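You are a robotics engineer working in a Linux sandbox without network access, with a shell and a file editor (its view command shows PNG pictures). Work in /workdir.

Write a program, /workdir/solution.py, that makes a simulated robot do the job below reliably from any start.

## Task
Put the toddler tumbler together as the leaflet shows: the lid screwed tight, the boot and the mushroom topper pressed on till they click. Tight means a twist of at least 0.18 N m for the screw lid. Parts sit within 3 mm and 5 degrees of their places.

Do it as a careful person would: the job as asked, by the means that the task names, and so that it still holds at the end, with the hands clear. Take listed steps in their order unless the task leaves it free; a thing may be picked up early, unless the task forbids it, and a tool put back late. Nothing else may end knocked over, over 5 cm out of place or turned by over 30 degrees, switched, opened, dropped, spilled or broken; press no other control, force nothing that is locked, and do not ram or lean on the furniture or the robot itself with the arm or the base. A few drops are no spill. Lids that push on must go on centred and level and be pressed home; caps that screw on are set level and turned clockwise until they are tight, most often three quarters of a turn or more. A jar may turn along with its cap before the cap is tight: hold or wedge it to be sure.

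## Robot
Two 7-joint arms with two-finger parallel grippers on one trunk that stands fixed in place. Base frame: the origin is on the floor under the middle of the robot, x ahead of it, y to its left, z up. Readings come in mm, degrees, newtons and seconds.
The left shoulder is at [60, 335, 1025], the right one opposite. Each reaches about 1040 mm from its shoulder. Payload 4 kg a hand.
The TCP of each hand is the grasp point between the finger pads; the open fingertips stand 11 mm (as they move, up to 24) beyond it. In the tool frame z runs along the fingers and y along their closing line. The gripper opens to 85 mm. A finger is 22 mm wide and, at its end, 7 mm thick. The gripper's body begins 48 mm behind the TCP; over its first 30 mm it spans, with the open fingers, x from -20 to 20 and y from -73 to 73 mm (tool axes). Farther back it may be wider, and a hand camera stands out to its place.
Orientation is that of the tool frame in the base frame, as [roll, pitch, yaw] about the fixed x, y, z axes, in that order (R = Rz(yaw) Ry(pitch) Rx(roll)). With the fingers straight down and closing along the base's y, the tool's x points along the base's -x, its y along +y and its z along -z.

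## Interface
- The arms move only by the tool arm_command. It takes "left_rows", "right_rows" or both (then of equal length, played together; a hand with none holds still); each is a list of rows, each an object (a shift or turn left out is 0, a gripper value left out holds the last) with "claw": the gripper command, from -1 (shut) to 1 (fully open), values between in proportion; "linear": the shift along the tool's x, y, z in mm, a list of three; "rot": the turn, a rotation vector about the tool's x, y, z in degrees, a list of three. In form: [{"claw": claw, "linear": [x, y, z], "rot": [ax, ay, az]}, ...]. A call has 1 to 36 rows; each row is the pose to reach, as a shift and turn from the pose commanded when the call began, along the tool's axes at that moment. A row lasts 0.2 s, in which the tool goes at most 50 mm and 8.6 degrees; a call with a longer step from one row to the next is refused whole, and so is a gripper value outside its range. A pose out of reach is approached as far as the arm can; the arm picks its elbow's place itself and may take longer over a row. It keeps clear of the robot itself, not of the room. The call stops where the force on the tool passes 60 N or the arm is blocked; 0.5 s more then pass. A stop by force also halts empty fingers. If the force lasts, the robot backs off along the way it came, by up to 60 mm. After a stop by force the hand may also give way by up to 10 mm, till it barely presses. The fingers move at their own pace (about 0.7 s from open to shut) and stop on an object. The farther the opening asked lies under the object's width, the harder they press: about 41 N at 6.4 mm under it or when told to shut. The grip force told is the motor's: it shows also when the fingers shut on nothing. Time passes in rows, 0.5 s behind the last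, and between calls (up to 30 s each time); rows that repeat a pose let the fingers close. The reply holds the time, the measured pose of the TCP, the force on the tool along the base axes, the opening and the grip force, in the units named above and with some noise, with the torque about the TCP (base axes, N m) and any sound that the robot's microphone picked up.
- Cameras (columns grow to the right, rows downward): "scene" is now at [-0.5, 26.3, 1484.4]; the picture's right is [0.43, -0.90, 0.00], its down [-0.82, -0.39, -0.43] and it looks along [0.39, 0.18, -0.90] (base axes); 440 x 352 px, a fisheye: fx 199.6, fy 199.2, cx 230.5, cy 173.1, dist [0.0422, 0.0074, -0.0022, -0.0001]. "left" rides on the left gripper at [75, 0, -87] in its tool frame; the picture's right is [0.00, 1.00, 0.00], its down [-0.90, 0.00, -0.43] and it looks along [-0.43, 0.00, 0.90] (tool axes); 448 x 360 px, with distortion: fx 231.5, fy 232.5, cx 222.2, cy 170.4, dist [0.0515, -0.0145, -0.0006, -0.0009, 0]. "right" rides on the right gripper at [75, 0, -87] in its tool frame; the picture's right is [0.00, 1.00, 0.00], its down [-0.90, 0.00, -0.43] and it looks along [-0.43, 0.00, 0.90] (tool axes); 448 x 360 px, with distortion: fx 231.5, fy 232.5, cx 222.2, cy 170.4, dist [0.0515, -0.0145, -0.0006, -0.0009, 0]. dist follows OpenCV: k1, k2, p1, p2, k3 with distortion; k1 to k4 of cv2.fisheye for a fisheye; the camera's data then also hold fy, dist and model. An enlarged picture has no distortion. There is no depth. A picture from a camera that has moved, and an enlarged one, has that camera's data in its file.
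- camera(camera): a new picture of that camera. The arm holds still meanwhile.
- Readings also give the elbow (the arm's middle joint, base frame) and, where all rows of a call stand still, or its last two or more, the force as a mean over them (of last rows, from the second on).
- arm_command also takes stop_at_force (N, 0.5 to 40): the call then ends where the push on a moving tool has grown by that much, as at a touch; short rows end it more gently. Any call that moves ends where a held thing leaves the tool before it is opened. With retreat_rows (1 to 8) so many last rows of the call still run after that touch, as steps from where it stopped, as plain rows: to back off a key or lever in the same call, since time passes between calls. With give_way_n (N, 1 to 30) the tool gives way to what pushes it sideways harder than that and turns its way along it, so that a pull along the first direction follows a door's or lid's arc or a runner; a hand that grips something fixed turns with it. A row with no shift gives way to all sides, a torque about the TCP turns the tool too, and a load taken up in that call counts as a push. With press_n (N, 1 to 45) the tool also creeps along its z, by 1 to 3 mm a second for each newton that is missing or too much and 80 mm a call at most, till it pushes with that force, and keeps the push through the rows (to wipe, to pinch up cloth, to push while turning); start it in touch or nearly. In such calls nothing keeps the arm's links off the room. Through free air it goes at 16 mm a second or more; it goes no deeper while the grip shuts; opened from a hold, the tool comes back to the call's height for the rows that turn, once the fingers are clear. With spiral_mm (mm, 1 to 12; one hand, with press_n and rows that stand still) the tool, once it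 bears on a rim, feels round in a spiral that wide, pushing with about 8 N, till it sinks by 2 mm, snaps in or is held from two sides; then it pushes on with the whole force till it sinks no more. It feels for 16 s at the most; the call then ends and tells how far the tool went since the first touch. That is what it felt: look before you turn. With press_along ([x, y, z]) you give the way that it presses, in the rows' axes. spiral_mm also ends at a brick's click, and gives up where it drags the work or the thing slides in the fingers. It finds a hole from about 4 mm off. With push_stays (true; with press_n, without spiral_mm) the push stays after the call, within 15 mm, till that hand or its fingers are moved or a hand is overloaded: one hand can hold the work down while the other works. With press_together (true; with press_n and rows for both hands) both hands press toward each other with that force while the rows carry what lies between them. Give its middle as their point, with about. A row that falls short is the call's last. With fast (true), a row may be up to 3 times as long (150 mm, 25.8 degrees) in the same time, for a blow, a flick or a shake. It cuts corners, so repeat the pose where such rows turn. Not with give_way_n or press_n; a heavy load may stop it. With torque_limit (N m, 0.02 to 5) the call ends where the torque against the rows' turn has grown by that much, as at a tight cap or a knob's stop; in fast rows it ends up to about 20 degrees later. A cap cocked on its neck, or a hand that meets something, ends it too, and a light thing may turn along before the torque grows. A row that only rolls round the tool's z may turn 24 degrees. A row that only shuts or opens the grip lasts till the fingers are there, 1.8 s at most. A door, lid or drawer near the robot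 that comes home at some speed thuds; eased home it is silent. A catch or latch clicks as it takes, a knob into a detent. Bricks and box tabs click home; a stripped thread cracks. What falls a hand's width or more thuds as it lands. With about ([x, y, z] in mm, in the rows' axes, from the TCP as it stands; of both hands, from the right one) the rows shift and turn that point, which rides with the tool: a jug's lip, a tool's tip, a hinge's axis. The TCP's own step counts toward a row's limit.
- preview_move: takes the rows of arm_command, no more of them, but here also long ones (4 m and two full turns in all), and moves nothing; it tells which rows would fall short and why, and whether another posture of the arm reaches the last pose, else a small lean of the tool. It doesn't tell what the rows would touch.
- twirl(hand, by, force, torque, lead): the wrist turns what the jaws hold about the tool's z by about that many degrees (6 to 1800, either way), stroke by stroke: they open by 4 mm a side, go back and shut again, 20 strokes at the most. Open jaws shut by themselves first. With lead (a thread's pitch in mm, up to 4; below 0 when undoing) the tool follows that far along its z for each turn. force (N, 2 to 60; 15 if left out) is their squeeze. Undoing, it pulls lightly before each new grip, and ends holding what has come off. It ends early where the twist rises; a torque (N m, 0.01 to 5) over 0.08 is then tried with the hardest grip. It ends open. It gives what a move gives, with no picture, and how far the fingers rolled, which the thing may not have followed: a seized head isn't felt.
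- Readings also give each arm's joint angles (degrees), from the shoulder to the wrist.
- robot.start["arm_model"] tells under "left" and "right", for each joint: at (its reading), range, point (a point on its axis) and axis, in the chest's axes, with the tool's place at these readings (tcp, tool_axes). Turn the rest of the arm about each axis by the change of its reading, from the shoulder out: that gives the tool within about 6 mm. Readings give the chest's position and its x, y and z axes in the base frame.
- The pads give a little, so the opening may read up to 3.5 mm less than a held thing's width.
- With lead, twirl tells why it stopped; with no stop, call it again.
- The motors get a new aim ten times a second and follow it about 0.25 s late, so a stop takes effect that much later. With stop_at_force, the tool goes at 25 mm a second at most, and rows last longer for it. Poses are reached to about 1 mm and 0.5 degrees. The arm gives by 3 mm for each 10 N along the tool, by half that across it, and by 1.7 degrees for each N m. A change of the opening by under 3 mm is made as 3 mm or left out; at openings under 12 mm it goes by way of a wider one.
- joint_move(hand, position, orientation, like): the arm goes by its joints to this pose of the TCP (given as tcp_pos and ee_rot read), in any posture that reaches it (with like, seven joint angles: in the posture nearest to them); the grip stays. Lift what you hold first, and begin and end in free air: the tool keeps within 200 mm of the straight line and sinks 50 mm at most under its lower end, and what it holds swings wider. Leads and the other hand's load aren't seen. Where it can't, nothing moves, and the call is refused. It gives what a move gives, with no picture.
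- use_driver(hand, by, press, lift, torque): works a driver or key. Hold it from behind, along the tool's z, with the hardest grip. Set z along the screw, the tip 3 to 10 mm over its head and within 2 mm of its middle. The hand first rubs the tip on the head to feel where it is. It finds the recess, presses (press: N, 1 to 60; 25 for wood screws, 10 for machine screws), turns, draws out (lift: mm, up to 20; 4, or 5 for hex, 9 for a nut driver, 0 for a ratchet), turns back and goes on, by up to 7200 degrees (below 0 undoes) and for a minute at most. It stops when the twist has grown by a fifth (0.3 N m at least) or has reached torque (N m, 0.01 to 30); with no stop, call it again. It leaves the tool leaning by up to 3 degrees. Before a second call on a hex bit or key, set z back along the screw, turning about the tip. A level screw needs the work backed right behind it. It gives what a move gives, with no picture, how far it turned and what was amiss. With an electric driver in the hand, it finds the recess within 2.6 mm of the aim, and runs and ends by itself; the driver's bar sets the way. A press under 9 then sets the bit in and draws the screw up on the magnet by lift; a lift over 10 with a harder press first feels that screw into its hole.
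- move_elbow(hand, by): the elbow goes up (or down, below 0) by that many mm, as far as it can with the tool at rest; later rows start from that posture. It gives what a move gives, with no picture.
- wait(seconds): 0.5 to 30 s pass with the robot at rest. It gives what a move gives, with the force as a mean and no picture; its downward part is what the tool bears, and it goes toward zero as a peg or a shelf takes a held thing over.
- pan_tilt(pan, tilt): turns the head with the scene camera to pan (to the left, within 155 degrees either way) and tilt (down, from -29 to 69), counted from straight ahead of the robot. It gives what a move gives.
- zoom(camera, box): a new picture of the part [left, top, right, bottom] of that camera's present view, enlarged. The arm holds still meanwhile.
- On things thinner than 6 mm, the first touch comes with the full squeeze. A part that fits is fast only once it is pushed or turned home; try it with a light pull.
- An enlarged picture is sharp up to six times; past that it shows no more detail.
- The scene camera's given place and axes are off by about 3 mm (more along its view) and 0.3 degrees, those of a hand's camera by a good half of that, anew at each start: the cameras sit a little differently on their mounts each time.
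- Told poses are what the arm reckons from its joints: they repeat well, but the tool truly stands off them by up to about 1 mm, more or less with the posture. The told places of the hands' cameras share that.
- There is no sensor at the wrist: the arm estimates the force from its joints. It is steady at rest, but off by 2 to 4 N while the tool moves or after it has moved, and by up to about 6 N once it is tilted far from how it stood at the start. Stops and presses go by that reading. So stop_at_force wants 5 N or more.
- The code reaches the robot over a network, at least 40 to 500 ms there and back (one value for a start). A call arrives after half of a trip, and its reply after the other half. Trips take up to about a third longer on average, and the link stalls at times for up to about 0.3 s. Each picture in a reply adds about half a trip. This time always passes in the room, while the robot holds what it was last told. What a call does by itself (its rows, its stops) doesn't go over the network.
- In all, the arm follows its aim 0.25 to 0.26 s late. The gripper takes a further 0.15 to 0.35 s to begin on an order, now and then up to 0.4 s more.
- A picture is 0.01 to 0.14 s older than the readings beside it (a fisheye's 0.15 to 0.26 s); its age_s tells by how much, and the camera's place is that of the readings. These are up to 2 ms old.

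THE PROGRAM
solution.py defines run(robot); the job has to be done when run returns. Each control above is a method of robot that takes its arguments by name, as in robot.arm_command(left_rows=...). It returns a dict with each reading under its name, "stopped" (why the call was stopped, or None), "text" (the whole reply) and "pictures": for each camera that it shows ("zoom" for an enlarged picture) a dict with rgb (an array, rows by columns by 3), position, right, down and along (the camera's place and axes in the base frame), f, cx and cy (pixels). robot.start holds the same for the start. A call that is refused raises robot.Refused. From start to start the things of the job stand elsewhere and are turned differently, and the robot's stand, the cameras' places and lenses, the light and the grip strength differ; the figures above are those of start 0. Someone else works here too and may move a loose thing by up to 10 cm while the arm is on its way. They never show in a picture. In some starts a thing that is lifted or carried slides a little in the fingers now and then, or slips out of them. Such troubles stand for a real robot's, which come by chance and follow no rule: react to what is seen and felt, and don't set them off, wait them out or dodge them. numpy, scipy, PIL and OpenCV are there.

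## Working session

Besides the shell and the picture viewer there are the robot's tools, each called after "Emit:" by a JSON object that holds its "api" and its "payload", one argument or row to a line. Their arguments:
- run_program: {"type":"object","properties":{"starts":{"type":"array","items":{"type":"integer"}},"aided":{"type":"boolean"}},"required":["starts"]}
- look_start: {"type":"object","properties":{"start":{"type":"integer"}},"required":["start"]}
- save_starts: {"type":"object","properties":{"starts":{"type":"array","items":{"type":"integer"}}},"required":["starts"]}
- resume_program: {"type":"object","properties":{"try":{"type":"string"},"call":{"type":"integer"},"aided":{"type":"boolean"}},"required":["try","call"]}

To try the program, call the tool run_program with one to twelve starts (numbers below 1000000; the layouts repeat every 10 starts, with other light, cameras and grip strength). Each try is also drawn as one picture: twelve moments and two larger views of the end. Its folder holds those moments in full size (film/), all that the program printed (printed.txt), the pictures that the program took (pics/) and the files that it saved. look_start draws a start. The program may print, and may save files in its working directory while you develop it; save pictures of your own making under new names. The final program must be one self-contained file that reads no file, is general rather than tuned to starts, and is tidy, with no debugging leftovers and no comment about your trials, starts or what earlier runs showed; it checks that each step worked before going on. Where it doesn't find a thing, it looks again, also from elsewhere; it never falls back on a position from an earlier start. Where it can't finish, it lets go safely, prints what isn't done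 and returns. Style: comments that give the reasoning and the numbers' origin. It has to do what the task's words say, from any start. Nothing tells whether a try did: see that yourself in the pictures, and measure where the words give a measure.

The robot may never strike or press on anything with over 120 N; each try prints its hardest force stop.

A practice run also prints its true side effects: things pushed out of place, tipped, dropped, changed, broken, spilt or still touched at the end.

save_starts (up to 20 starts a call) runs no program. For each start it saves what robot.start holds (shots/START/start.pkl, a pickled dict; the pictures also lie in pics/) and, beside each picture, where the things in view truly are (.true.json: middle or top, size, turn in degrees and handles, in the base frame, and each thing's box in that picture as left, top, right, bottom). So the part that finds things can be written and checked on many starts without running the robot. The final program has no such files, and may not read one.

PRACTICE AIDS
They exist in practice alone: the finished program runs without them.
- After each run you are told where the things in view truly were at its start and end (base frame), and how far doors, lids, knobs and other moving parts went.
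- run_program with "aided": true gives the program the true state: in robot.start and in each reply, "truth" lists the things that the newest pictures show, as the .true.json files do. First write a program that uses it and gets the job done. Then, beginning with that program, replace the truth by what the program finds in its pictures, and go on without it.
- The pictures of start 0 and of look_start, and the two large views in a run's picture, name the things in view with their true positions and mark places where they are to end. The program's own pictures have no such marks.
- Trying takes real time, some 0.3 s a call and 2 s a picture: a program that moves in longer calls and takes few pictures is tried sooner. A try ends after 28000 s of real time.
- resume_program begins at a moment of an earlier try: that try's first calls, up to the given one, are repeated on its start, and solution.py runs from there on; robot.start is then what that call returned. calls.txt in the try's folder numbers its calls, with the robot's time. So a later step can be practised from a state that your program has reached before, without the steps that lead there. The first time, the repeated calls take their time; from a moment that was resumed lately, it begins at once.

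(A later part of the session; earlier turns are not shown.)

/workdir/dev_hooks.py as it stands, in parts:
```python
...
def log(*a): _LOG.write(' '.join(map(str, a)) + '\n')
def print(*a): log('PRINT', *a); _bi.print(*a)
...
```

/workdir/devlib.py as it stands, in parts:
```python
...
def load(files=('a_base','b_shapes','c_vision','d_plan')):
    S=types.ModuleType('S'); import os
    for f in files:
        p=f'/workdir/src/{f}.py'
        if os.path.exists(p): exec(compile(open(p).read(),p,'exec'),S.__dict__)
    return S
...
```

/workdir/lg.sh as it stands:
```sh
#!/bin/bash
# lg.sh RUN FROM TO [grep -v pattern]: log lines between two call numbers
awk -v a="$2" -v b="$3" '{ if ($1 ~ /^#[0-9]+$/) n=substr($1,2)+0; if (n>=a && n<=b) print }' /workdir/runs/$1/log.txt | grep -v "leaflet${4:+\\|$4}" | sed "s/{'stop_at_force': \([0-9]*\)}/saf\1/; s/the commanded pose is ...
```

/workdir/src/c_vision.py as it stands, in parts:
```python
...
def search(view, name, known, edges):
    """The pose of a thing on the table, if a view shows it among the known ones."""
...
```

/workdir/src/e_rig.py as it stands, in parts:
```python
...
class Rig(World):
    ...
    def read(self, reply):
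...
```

```bash
cd /workdir && cat > summ.py <<'EOF'
import sys,re,glob
for d in sys.argv[1:]:
  for d in sorted(glob.glob(f'/workdir/runs/{d}_*')):
    L=open(d+'/log.txt').read().split('\n'); out=[]; tw=[]; low=[]; grips=0
    for l in L:
        if '!!' in l: out.append(re.sub(r' +',' ',l.strip())[3:70])
        if 'PRINT' in l and 'put together' not in l or 'Error' in l: out.append(l.strip().replace('PRINT ','').replace('Setback: ','*')[:100])
        if 'REFUSED' in l: out.append('R')
        if 'heard' in l: out.append('['+l.split()[0]+' '+(re.findall(r"press_n': (\d+)",l) or [''])[0]+l.split('heard:')[1][:25]+']')
        if 'stopped' in l and 'force on the tool cha' not in l: out.append(l.split()[0]+' '+l[l.index('stopped')+14:][:70])
        m=re.search(r'dev(\d+)',l)
        if m and int(m.group(1))>20: out.append(l.split()[0]+' '+m.group(0))
        if 'TWIST' in l: tw.append(float(l.split()[1]))
        if '>find_load' in l or '>inspect' in l: out.append(l.split()[0])
        if 'LEAN' in l: out.append(l.strip())
        m=re.search(r'v(\d+) (\w+) mid.*seen (\[.*?\]\])',l)
        if m:
            s=eval(m.group(3)); n=sum(a for a,b in s)
            if n and (sum(a*b for a,b in s)/n<0.62 or n<45): low.append(f'v{m.group(1)}{m.group(2)[:4]}:{n:.0f}/{sum(a*b for a,b in s)/n:.2f}')
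    print(d.split('/')[-1],L[-2].replace('calls','n') if len(L)>1 else '','tw',len(tw),tw[-3:],'low',*low); print('   ',' ; '.join(out))
EOF
python3 summ.py 028; python3 -c "
import pickle
d=pickle.load(open('data/5.pkl','rb')); print(d['truth']['screw lid'])"; grep -h -A3 ">straighten" runs/028_*/log.txt | head -0; for r in runs/028_*; do tail -12 $r/log.txt | grep "lid mid\|topper mid" | cut -c1-190; done
```

```text
028_start0 real 647 cpu 37 sim 534.2 n 300 tw 10 [-0.0, 0.42, 0.67] low
    [#77 21 snap] ; [#296 25 snap]
028_start4 real 653 cpu 33 sim 530.4 n 294 tw 10 [0.09, 0.52, 0.56] low v19tumb:149/0.58
    [#68 25 snap] ; #69  3 (right hand): the held thing left the tool; the commanded pose is n ; R ; R ; [#290 17 snap]
028_start6 real 674 cpu 33 sim 562.4 n 295 tw 10 [0.33, 0.52, 0.48] low
    moved tumbler [855.0, -220.0, 860.0] -> [773.0, -110.0, 808.0] 1 ; [#29  thud] ; #29  hand): the held thing left the tool; the commanded pose is now the me ; *the tumbler slipped out of the fingers. ; *the tumbler is no longer where it was. ; [#82 25 snap] ; #83  3 (left hand): the held thing left the tool; the commanded pose is no ; slid lid [ 1.86 0.91 -0.91] tilt 1 at [600.0, 44.0, 939.0] ; slid lid [ 3.31 -0.37 3.99] tilt 1 at [600.0, 44.0, 905.0] ; #284 dev23 ; [#291 17 snap]
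028_start9 real 696 cpu 43 sim 553.2 n 316 tw 10 [0.16, 0.48, 0.72] low v30topp:183/0.60
    *the tumbler had to be laid down afresh. ; [#81 21 snap] ; #82  3 (left hand): the held thing left the tool; the commanded pose is no ; moved ring [609.0, 245.0, 757.0] -> [578.0, 316.0, 757.0] 67 ; slid lid [ 2.75 -0.61 4.24] tilt 0 at [624.0, 3.0, 887.0] ; [#311 21 snap]
{'name': 'screw lid', 'centre': [646.0, 60.0, 757.0], 'size': [57.0, 57.0, 34.0], 'yaw': 110.0, 'tilt': 0, 'foot_top_z': [740.0, 774.0]}
    v34 lid mid [582.27  28.79 880.63] tilt 0.0 moved [ 0.46 -0.59 -0.03] rot [ 0. -0.  0.] seen [[366.78, 0.89]] TRUE [583.0, 29.0, 881.0] tilt 0 yaw -125.0
    v34 topper mid [582.01  28.41 938.14] tilt 0.5 moved [ 0.33 -0.71 -0.  ] rot [-0.  0.  0.] seen [[67.4, 0.89]] TRUE [582.0, 29.0, 938.0] tilt 0 yaw -42.0
    v33 lid mid [595.35   0.2  880.71] tilt 0.0 moved [-0.02 -1.57 -0.07] rot [0. 0. 0.] seen [[354.36, 0.88]] TRUE [597.0, 2.0, 881.0] tilt 0 yaw -83.0
    v33 topper mid [595.72   0.28 938.49] tilt 0.7 moved [ 0.22 -0.02 -0.02] rot [-0.  0. -0.] seen [[68.08, 0.83]] TRUE [597.0, 2.0, 938.0] tilt 0 yaw 74.0
    v34 lid mid [600.21  43.9  880.29] tilt 0.0 moved [-0.58  0.56 -0.06] rot [ 0. -0.  0.] seen [[357.08, 0.86]] TRUE [600.0, 43.0, 881.0] tilt 0 yaw -37.0
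    v34 topper mid [600.75  43.79 938.45] tilt 0.2 moved [-0.01  0.75 -0.03] rot [ 0.  0. -0.] seen [[72.25, 0.88]] TRUE [600.0, 42.0, 938.0] tilt 0 yaw -161.0
    v35 lid mid [624.3    4.55 880.19] tilt 0.0 moved [-0.2   0.69 -0.04] rot [ 0. -0. -0.] seen [[357.44, 0.85]] TRUE [625.0, 3.0, 881.0] tilt 0 yaw -10.0
    v35 topper mid [624.48   4.75 937.59] tilt 0.2 moved [-0.62 -0.14 -0.02] rot [-0. -0.  0.] seen [[72.42, 0.9]] TRUE [625.0, 3.0, 938.0] tilt 0 yaw 114.0
```

View /workdir/runs/028_start4/film.png

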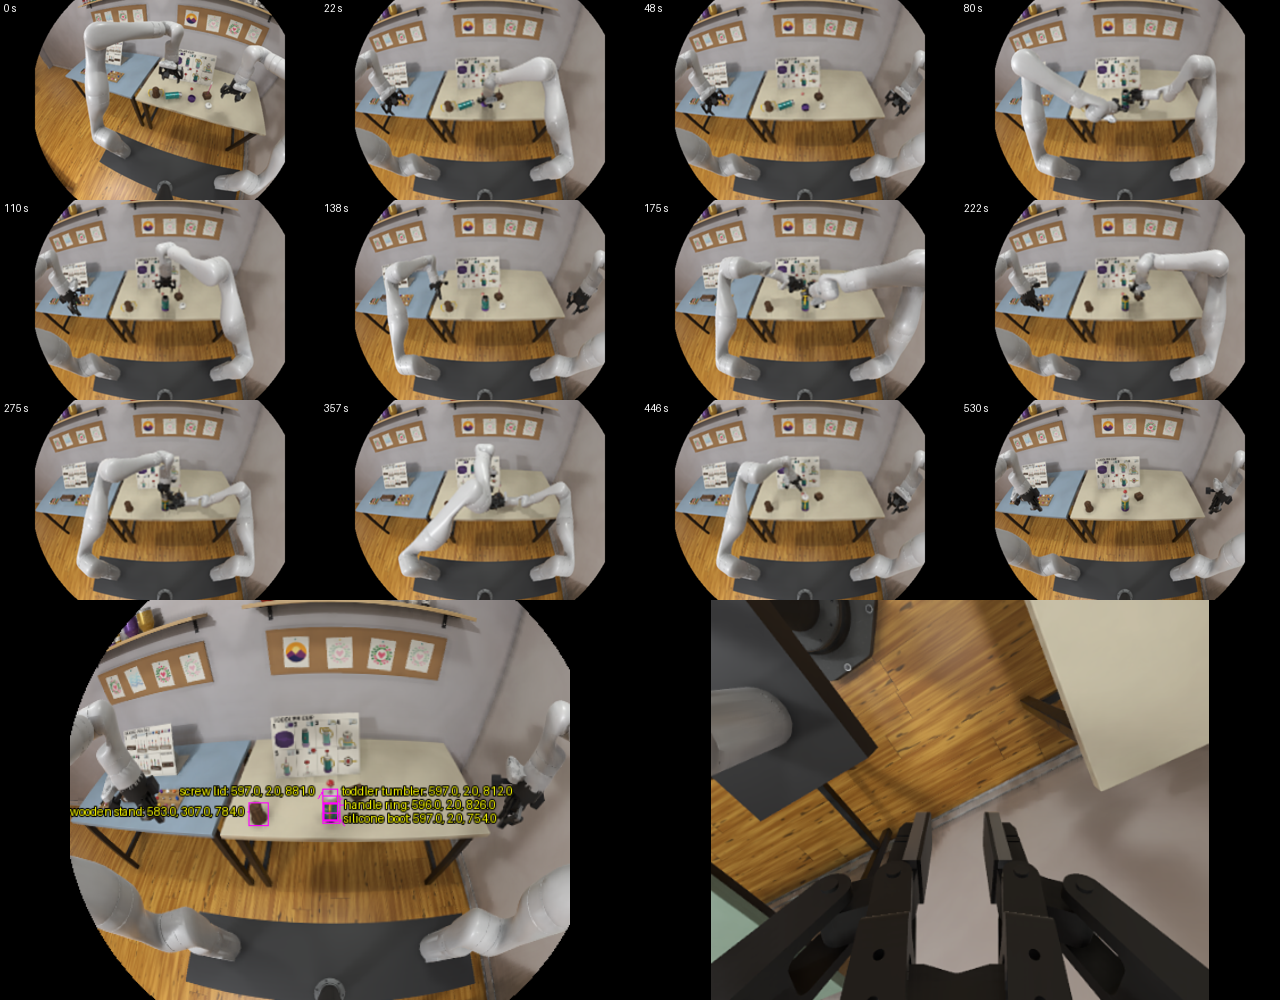

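```bash
cd /workdir && W=210 ./lg.sh 028_start6 24 40 | cut -c1-200 | head -30; cat > carries.py <<'EOF'
import sys,re,glob
for d in sys.argv[1:]:
  for d in sorted(glob.glob(f'/workdir/runs/{d}_*')):
    out=[];cur=None;name=''
    for l in open(d+'/log.txt'):
        s=l.strip()
        if s.startswith('>take'): name=s.split()[1][:4]
        if s.startswith('>carry'): cur=[]; out.append((name,cur)); continue
        if s.startswith('>') or 'PRINT' in s: cur=None
        m=re.search(r'joint .* p\[(.*?)\]',s)
        if m and cur is not None: cur.append([round(float(x)) for x in m.group(1).split(',')])
    print(d[-11:],' | '.join(n+' '+' '.join(','.join(map(str,p)) for p in c[:-1]) for n,c in out))
EOF
python3 carries.py 028 021
```

```text
#24 38.0 arm_c r x9 saf9 p[696.6,-60.0,774.5] F[-1.2,1.5,0.7] T0.11/0.1 op76.4/0.1 
#25 39.9 arm_c r claw0 p[696.4,-60.5,774.0] F[-2.5,1.5,-0.7] T-0.04/0.11 op58.1/36.4 
#26 41.5 arm_c r x4 p[696.8,-60.6,818.9] F[-0.3,0.8,-4.4] T-0.03/0.1 op58.1/36.9 
>insert tumbler t=41.5 #26
>carry right 64.99999993215192 t=41.5 #26
#27 44.7 joint r dev1 p[697.4,-61.8,891.3] F[0.2,-0.1,-5.5] T-0.09/0.11 op58.1/36.4 
#28 49.1 joint r dev1 p[857.5,-219.5,869.7] F[-0.7,1.3,-3.6] T-0.26/0.13 op58.1/36.6 
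!! moved tumbler [855.0,-220.0,860.0] -> [773.0,-110.0,808.0] 1
#29 52.8 joint r dev11 p[759.7,-50.4,952.3] F[0.1,1.1,-1.0] T-0.01/0.16 op24.7/2.0 stopped (right hand): the held thing left the tool; one heard: thud
<step cpu 3.8
PRINT Setback: the tumbler slipped out of the fingers.
#30 56.5 joint r dev0 p[648.2,-457.5,1012.6] F[0.3,1.6,-2.8] T-0.26/0.2 op0.0/30.1 
#31 60.1 joint r dev2 p[329.5,-480.3,1080.3] F[-0.1,-0.6,-3.1] T-0.19/0.14 op0.0/29.5 
>step tumbler t=60.1 #31
>survey t=60.1 #31
>site_boot t=60.1 #34
>fetch tumbler 64.99999993098515 t=60.1 #34
>plan tumbler 64.99999993098515 t=60.1 #34
plan right tool z [ 0.47 0.17 -0.87] in part: z [ 0.47 0.17 -0.87] x [0.81 0.3 0.5 ] at [ -2.6 -0.94 104.78] lift 45.0 open 76.0 q [ 27. 43. 21. 79. -32. 33. 28.]
#35 65.7 arm_c r claw76 p[329.8,-480.4,1080.2] F[-0.2,-0.6,-3.1] T-0.16/0.14 op75.6/0.0 
#36 69.2 joint r dev1 p[735.7,-127.2,909.4] F[-1.1,1.0,-0.3] T0.01/0.13 op75.6/0.0 
>look_closely right tumbler t=69.2 #36
<step cpu 3.0
PRINT Setback: the tumbler is no longer where it was.
#38 72.6 joint r dev3 p[573.5,-414.1,990.0] F[0.3,2.2,-2.6] T-0.07/0.14 op75.6/0.2 
#39 75.7 joint r dev1 p[330.0,-479.7,1079.7] F[0.5,2.0,-1.1] T0.02/0.12 op75.6/0.1 
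>step tumbler t=75.7 #39
>survey t=75.7 #39
>site_boot t=75.7 #42
>fetch tumbler 64.99999993395625 t=75.7 #42
/028_start0 boot  | tumb 613,229,865 580,117,892 | ring 732,444,995 589,168,942 | lid 640,98,918 | stra 609,-53,1056 | topp 
/028_start4 boot  | tumb 562,98,851 | ring 907,422,1050 964,309,1175 956,230,1218 922,147,1228 640,12,1126 | lid 616,-85,934 | stra  | topp 606,15,1008
/028_start6 tumb 697,-62,891 858,-220,870 | tumb 642,8,940 | ring 564,67,1050 | lid  | stra  | topp 643,108,942
/028_start9 tumb 632,-44,911 617,-148,884 581,-233,864 | tumb 571,-112,949 584,-32,887 | ring 632,64,942 | lid 600,-73,931 | stra 693,-85,1047 | topp 638,71,975
/021_start0 boot  | tumb 656,344,894 739,311,902 | ring 752,440,982 606,159,937 | lid 652,123,912 | stra 587,10,1119 | stra  | topp 
/021_start1 tumb 578,227,937 | ring 614,327,866 619,264,906 616,201,947 | lid 599,115,927 | stra  | stra  | topp 587,95,964
/021_start2 tumb 597,115,906 | ring 831,111,845 610,44,969 | lid 684,-130,1012 | stra 618,-89,1026 | topp 672,-52,890
/021_start3 tumb 557,142,910 598,75,888 | ring 488,106,992 | lid  | stra 592,-20,1076 | topp 646,54,966
/021_start4 boot 
/021_start6 tumb 708,-49,856 640,0,951 648,42,889 | ring 560,90,1000 | lid  | stra  | topp 627,83,977
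/021_start7 tumb 685,30,826 633,13,887 | ring 564,42,1002 | lid 564,108,917 | stra  | topp 666,103,949
/021_start8 tumb 746,131,932 | ring 556,200,861 616,80,944 | lid 675,132,908 | stra  | stra  | topp 
/021_start9 tumb 676,24,929 694,4,925 629,-1,972 | ring 561,60,940 | lid 600,-68,930 | stra  | topp  | topp  | topp 
```

```bash
cd /workdir && grep -n "leaflet" runs/028_start6/log.txt | head -5 | sed 's/.*holder/holder/' | cut -c1-330; W=200 ./lg.sh 028_start6 42 52 | grep -v "^#\|^>" | cut -c1-220; ls runs/028_start6/pics | head -24 | tr '\n' ' '; ls runs/028_start6/v00*jpg
```

```text
holder [630, -152, 763] e[4, 2, 0] | tumbler [691, -55, 769] e[3, 2, 0] | boot [603, 44, 754] e[3, 1, 0] | ring [650, 342, 757] e[3, 2, 0] | topper [684, 224, 753] e[4, 2, 0] | straw [629, -153, 840] e[3, 1, 0] | lid [842, 176, 757] e[4, 2, 0] [ 494. -631.  569.]
holder [630, -152, 763] e[4, 2, 0] | tumbler [691, -55, 769] e[3, 2, 0] | boot [603, 44, 754] e[3, 1, 0] | ring [650, 342, 757] e[3, 2, 0] | topper [684, 224, 753] e[4, 2, 0] | straw [629, -153, 840] e[3, 1, 0] | lid [842, 176, 757] e[4, 2, 0] [ 494. -631.  569.]
holder [627, -156, 763] e[1, -2, 0] | boot [601, 40, 754] e[1, -3, 0] | ring [647, 338, 757] e[0, -2, 0] | topper [681, 220, 753] e[1, -2, 0] | straw [627, -157, 840] e[1, -3, 0] | lid [839, 172, 757] e[1, -2, 0] | tumbler [774, -114, 808] e[1, -3, 0] [ 494. -631.  569.]
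holder [627, -156, 763] e[1, -2, 0] | boot [601, 40, 754] e[1, -3, 0] | ring [647, 338, 757] e[0, -2, 0] | topper [681, 220, 753] e[1, -2, 0] | straw [627, -157, 840] e[1, -3, 0] | lid [840, 172, 757] e[2, -2, 0] | tumbler [774, -114, 808] e[1, -3, 0] [ 494. -631.  569.]
holder [624, -154, 763] e[-2, 0, 0] | boot [601, 44, 754] e[1, 1, 0] | ring [645, 340, 757] e[-2, 0, 0] | topper [678, 222, 753] e[-2, 0, 0] | straw [624, -155, 840] e[-2, -1, 0] | lid [837, 174, 757] e[-1, 0, 0] | tumbler [601, 44, 812] e[1, 1, 0] [ 494. -631.  569.]
v3 tumbler mid [ 771.01 -111.96 808. ] tilt 0.0 moved [0. 0. 0.] rot [-0. -0. -0.] seen [[0,0]] TRUE [773.0,-111.0,808.0] tilt 0 yaw -179.0
v4 tumbler mid [ 771.04 -112.35 807.28] tilt 0.3 moved [ 0.02 -0.39 -0.72] rot [-0.32 0.11 -0.03] seen [[319.6,0.86]] TRUE [773.0,-111.0,808.0] tilt 0 yaw -179.0
000_left.json 000_left.png 000_right.json 000_right.png 000_scene.json 000_scene.png 006_scene.json 006_scene.png 008_zoom.json 008_zoom.png 010_zoom.json 010_zoom.png 011_zoom.json 011_zoom.png 012_zoom.json 012_zoom.png 013_zoom.json 013_zoom.png 014_zoom.json 014_zoom.png 016_zoom.json 016_zoom.png 017_zoom.json 017_zoom.png runs/028_start6/v001_look.jpg
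runs/028_start6/v002_last_look.jpg
runs/028_start6/v003_look.jpg
runs/028_start6/v004_last_look.jpg
runs/028_start6/v005_measure.jpg
runs/028_start6/v006_measure.jpg
runs/028_start6/v007_confirm.jpg
runs/028_start6/v008_recentre.jpg
runs/028_start6/v009_look.jpg
```

```bash
cd /workdir && ls && wc -l src/*.py
```

```text
__pycache__
build.sh
carries.py
data
dev_collect.py
dev_hooks.py
devlib.py
e1.py
e10.py
e11.py
e2.py
e3.py
e4.py
e5.py
e6.py
e7.py
e8.py
e9.py
ed.py
fake.py
fk.sh
geo.py
kin0.py
lay.py
lg.sh
lib0.py
meas.py
mk.sh
mont.py
pics
runs
shape_fit.py
shots
solution.py
src
start0
summ.py
t10.py
t11.py
t2.py
t3.py
t4.py
t5.py
t6.py
t7.py
t8.py
t9.py
  108 src/a_base.py
  161 src/b_shapes.py
  372 src/c_vision.py
  259 src/d_plan.py
  199 src/e_rig.py
  362 src/f_handle.py
  177 src/g_fit.py
  285 src/h_job.py
 1923 total
```

```bash
cd /workdir && cat src/a_base.py src/b_shapes.py
```

```text
"""Put the toddler tumbler together: boot, tumbler, handle ring, lid, straw, topper.

The head camera finds the things on the table and the hand cameras measure them closely, by
fitting models of their outlines. A planner picks the hand, grip and posture for each part. Each
part is measured again in the fingers, together with its seat, just before it goes in, and each
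step is checked by sight, touch or sound. Units: mm, degrees, N, N m. A pose is a 4 x 4 matrix.
"""
import warnings
from collections import namedtuple
from contextlib import contextmanager
from itertools import product

import cv2
import numpy as np
from numpy.linalg import inv, norm
from scipy.sparse.csgraph import dijkstra
from scipy.spatial import ConvexHull
from scipy.spatial.distance import cdist
from scipy.spatial.transform import Rotation

warnings.filterwarnings("ignore", "Gimbal lock")  # a level hand's angles are valid all the same

HANDS = ("left", "right")
OTHER = {"left": "right", "right": "left"}
X, Y, Z = np.eye(3)
TABLE = 740.0  # height of the table top


class Setback(Exception):
    """A step went wrong in a way that a fresh look and another go may mend."""


class Refusal(Setback):
    """The robot has refused a call, and nothing has moved."""


# ---------------------------------------------------------------------------------- geometry

def pose(rot=np.eye(3), at=(0, 0, 0)):
    T = np.eye(4)
    T[:3, :3], T[:3, 3] = rot, at
    return T


def shift(x=0.0, y=0.0, z=0.0):
    return pose(at=(x, y, z))


def turn(axis, degrees):
    return pose(Rotation.from_rotvec(np.radians(degrees) * np.asarray(axis)).as_matrix())


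def rotvec(T):
    """The rotation vector of a pose, in degrees."""
    return np.degrees(Rotation.from_matrix(T[:3, :3]).as_rotvec())


def apply(T, points):
    return np.asarray(points) @ T[:3, :3].T + T[:3, 3]


def unit(v):
    return v / (norm(v, axis=-1, keepdims=True) + 1e-12)


def angle(u, v):
    return np.degrees(np.arccos(np.clip(unit(u) @ unit(v), -1, 1)))


def heading(v):
    return np.degrees(np.arctan2(v[1], v[0]))


def swing(u, v):
    """The smallest rotation that turns direction u into v."""
    axis = np.cross(u, v)
    return turn(unit(axis) if norm(axis) > 1e-9 else X, angle(u, v))


def between(A, B, step=45.0, turn_step=8.0):
    """Evenly spaced poses on the straight way from A (left out) to B, relative to A."""
    D = inv(A) @ B
    w = rotvec(D)
    n = int(max(1, np.ceil(norm(D[:3, 3]) / step), np.ceil(norm(w) / turn_step)))
    return [shift(*D[:3, 3] * t) @ turn(w, t) for t in np.arange(1, n + 1) / n]


def along_run(run, step, turn_step):
    """Closely spaced poses on the straight ways through a run of poses."""
    return [run[0]] + [A @ D for A, B in zip(run, run[1:]) for D in between(A, B, step, turn_step)]


def circle(radius, z, n=60):
    a = np.arange(n) * 2 * np.pi / n
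    return np.stack([radius * np.cos(a), radius * np.sin(a), np.full(n, float(z))], 1)


def lathe(*profile, n=60):
    """Points of a round body with this (radius, height) profile."""
    return np.vstack([circle(r, z, n) for r, z in profile])


def corners(low, high):
    return np.array(list(product(*zip(low, high))), float)


DOWN = turn(Y, 180)  # fingers straight down, hand camera on the robot's side


# ------------------------------------------------------------------------------------ shapes
# All sizes were measured in enlarged pictures of the things. A part's frame has z along its
# axis, pointing up in the finished cup, and its origin at its foot (the ring: at its middle).

Solid = namedtuple("Solid", "into half")  # into: to its own frame; half: (r, h) or (x, y, z)


def cylinder(radius, z0, z1, frame=np.eye(4)):
    return Solid(inv(frame @ shift(z=(z0 + z1) / 2)), np.array([radius, (z1 - z0) / 2]))


def block(low, high, frame=np.eye(4)):
    low, high = np.array(low, float), np.array(high, float)
    return Solid(inv(frame @ shift(*(low + high) / 2)), (high - low) / 2)


def distance(solids, points):
    """Signed distance of points from the nearest of some cylinders and blocks."""
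    best = np.full(points.shape[:-1], np.inf)
    for into, half in solids:
        p = np.abs(apply(into, points))
        if len(half) == 2:
            p = np.stack([np.hypot(p[..., 0], p[..., 1]), p[..., 2]], -1)
        p -= half
        best = np.minimum(best, norm(np.maximum(p, 0), axis=-1) + np.minimum(p.max(-1), 0))
    return best


ANY_TURN, NO_TURN = range(0, 360, 10), (0,)


class Shape:
    """A thing's model.

    pieces: convex clouds of points, each with its colour ("grey": none to go by)
    solids: what it takes up as an obstacle
    rims:   (radius, height) of round edges that show from above
    lies:   for each way to lie on the table, the usual one first: its tilt, and the turns about
            the vertical that look different
    colour: what to look for on the table; that of the first piece unless given
    """

    def __init__(self, pieces, solids=(), rims=(), lies=((0, NO_TURN),), colour=None):
        self.pieces, self.solids, self.rims = pieces, solids, rims
        self.faces = [np.unique(ConvexHull(p).equations.round(4), axis=0) for _, p in pieces]
        self.colour = colour or pieces[0][0]
        self.points = np.vstack([points for _, points in pieces])
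        self.middle = (self.points.min(0) + self.points.max(0)) / 2
        self.radius = norm(self.points - self.middle, axis=1).max()
        self.rests = [(self.on_table(turn(X, tilt) @ shift(*-self.middle)), turns)
                      for tilt, turns in lies]
        # As a load it is a skin of points, 12 mm apart at the most along each cylinder.
        self.skin = np.vstack([np.zeros((0, 3))] + [
            apply(inv(into), circle(half[0], z, 12 if half[0] > 10 else 4))
            for into, half in solids if len(half) == 2
            for z in np.linspace(-half[1], half[1], int(half[1] / 6) + 2)])

    def on_table(self, T):
        """Pose T raised or lowered till the thing touches the table."""
        return shift(z=TABLE - apply(T, self.points)[:, 2].min()) @ T


def handle_ring():
    """A flat ring with two handles of 8 mm rod that run out along x and then hang down."""
    pieces = [("yellow", np.array([[r * np.cos(a), r * np.sin(a), z]
                                   for a in np.radians([k, k + 7.5, k + 15])
                                   for r in (24.8, 31) for z in (-3.6, 3.6)]))
              for k in range(0, 360, 15)]
    solids = [cylinder(31, -3.6, 3.6)]
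    bends = np.array([(29, 0, 0), (52.3, 0, -0.5), (59.1, 0, -5.1), (62, 0, -10.3),
                      (66.2, 0, -33.8), (52.2, 0, -66.2)])
    for side in (1, -1):
        line = bends * (side, 1, 1)
        for a, b in zip(line, line[1:]):
            frame = shift(*a) @ swing(Z, unit(b - a))
            length = norm(b - a)
            pieces.append(("yellow", apply(frame, lathe((4.1, -0.6), (4.1, length + 0.6), n=16))))
            solids.append(cylinder(4.1, 0, length, frame))
    # It lies on its rim and both tips, or on its back.
    return Shape(pieces, solids, lies=((66.8, ANY_TURN), (180, ANY_TURN)))


def leaflet():
    """A board 420 mm wide that leans back on a prop; origin mid-foot, x toward its back."""
    lean = turn(Y, 20)
    return Shape([("white", apply(lean, corners((0, -210, 0), (2, 210, 282))))],
                 [block((-3, -212, 0), (6, 212, 285), lean), block((60, -212, 0), (200, 212, 240))],
                 lies=((0, range(-45, 46, 3)),))


SHAPES = {
    "boot": Shape([("purple", lathe((31.7, 0), (32.6, 1.5), (32.6, 26.9), (32.0, 27.5)))],
                  [cylinder(33, 0, 28)], lies=((0, NO_TURN), (90, ANY_TURN))),
    "tumbler": Shape([("teal", lathe((27, 0), (28.8, 2), (28.8, 111), (27.5, 112.5))),
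                      ("grey", lathe((23.6, 112.5), (24, 133), (23.3, 136)))],
                     [cylinder(29, 0, 113.5), cylinder(24, 113.5, 136)], [(20.4, 136)],
                     ((90, ANY_TURN), (0, NO_TURN), (180, NO_TURN))),
    "ring": handle_ring(),
    "lid": Shape([("grey", lathe((28.5, 0), (28.5, 17), (27.7, 20.5))),
                  ("grey", lathe((9, 24), (8, 33.6)))],
                 [cylinder(28.5, 0, 22), cylinder(9, 22, 34)], [(27.7, 20.5), (8, 33.6), (4.5, 32)],
                 ((0, NO_TURN), (90, ANY_TURN), (146.6, ANY_TURN), (180, NO_TURN)), "white"),
    "straw": Shape([("pink", lathe((4, 0), (4, 158), n=24)), ("grey", lathe((4, 158), (4, 188), n=24))],
                   [cylinder(4, 0, 188)], [(3, 188)], ((90, ANY_TURN),)),
    "topper": Shape([("red", lathe((14.5, 12.8), (13.2, 19), (10.4, 23.4), (7.5, 25.5), (3, 27))),
                     ("grey", lathe((8.5, 0), (8.5, 12.8), n=32))],
                    [cylinder(14.5, 12.8, 27), cylinder(8.5, 0, 12.8)],
                    lies=((0, NO_TURN), (65, ANY_TURN), (180, NO_TURN))),
    "holder": Shape([("brown", corners((-30, -30, 0), (30, 30, 46)))],
                    [block((-30, -30, 0), (30, 30, 46))], lies=((0, range(0, 90, 10)),)),
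    "stand": Shape([("brown", lathe((36, 0), (36, 8))), ("brown", lathe((29, 8), (29, 78))),
                    ("brown", lathe((24, 78), (23, 88)))],
                   [cylinder(36, 0, 8), cylinder(29, 8, 89)]),
    "leaflet": leaflet(),
}
SHAPES["cup"] = Shape([(colour, points + (0, 0, z)) for name, z in (("tumbler", 4.5), ("boot", 0))
                       for colour, points in SHAPES[name].pieces if colour != "grey"])
PARTS = ("boot", "tumbler", "ring", "lid", "straw", "topper")  # in the leaflet's order

# Height of each part's origin over the table in the finished cup: the boot's floor is 4.5 thick,
# the ring lies on the tumbler's shoulder and the lid on the ring, the straw stands on the
# tumbler's floor and reaches 12 mm into the topper.
SEAT = {"boot": 0.0, "tumbler": 4.5, "ring": 121.7, "lid": 125.3, "straw": 9.0, "topper": 185.0}
# What each part goes into or onto, and how high the mouth of that lies in its own frame.
MATE = {"tumbler": ("boot", 27.5), "ring": ("tumbler", 136.0), "lid": ("tumbler", 136.0),
        "straw": ("lid", 33.6), "topper": ("straw", 188.0)}
LID_LOOSE = 6.0  # the lid rests this much higher on the thread: two turns of 3 mm
PITCH = 3.0
STRAW_IN_HOLDER = 6.0  # the floor of the holder's bore


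def fingertip(opening):
    """How far the tips reach beyond the TCP: they swing on 57.5 mm links, 11 mm when open."""
    return np.sqrt(57.5 ** 2 - (opening / 2 - 5.6) ** 2) - 33.0


def hand_balls(opening):
    """Balls (x, y, z, radius) in the tool frame that fill the hand; the first 24 are the pads."""
    y, z = opening / 2, fingertip(opening)
    pad = [(x, y + 3.5, z - back, 3.5) for x in (-7, 0, 7) for back in (3.5, 12, 22, 33)]
    links = [(0, y + 7.5, z - 14, 7), (0, y + 7.5, z - 26, 7), (0, 18, -66, 22), (0, 30, -85, 22),
             (56, 28, -147, 25)]
    for s in (1, -1):
        links += [(5 * s, y + 10, z - 44, 10), (5 * s, y + 24, z - 50, 10),
                  (11 * s, 0.7 * y + 9, 0.7 * z - 54, 9), (4 * s, y / 2 + 43, z / 2 - 64, 11),
                  (4 * s, 60, -78, 12)]
    # The gripper's base, the wrist, a box on one side and the camera on the other.
    body = [(0, 0, -118, 42), (0, 0, -160, 40), (0, 0, -200, 40), (0, 0, -245, 45),
            (-40, 0, -88, 19), (-40, 0, -104, 19), (80, 0, -94, 21), (55, 0, -110, 12)]
    mirror = np.array([1, -1, 1, 1])
    return np.vstack([pad, pad * mirror, links, links * mirror, body])


def pads(opening):
    """The finger pads in the tool frame as pictures show them: 22 by 37.5 mm, corners rounded."""
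    z = fingertip(opening) + 1.2
    edge = [(6 + 5 * np.sin(a), z - 5 + 5 * np.cos(a)) for a in np.radians(range(0, 91, 15))]
    edge.append((11, z - 37.5))
    return Shape([("grey", np.array([(s * x, side * (opening / 2 + y), z) for x, z in edge
                                     for s in (1, -1) for y in (0, 7)])) for side in (1, -1)])
```

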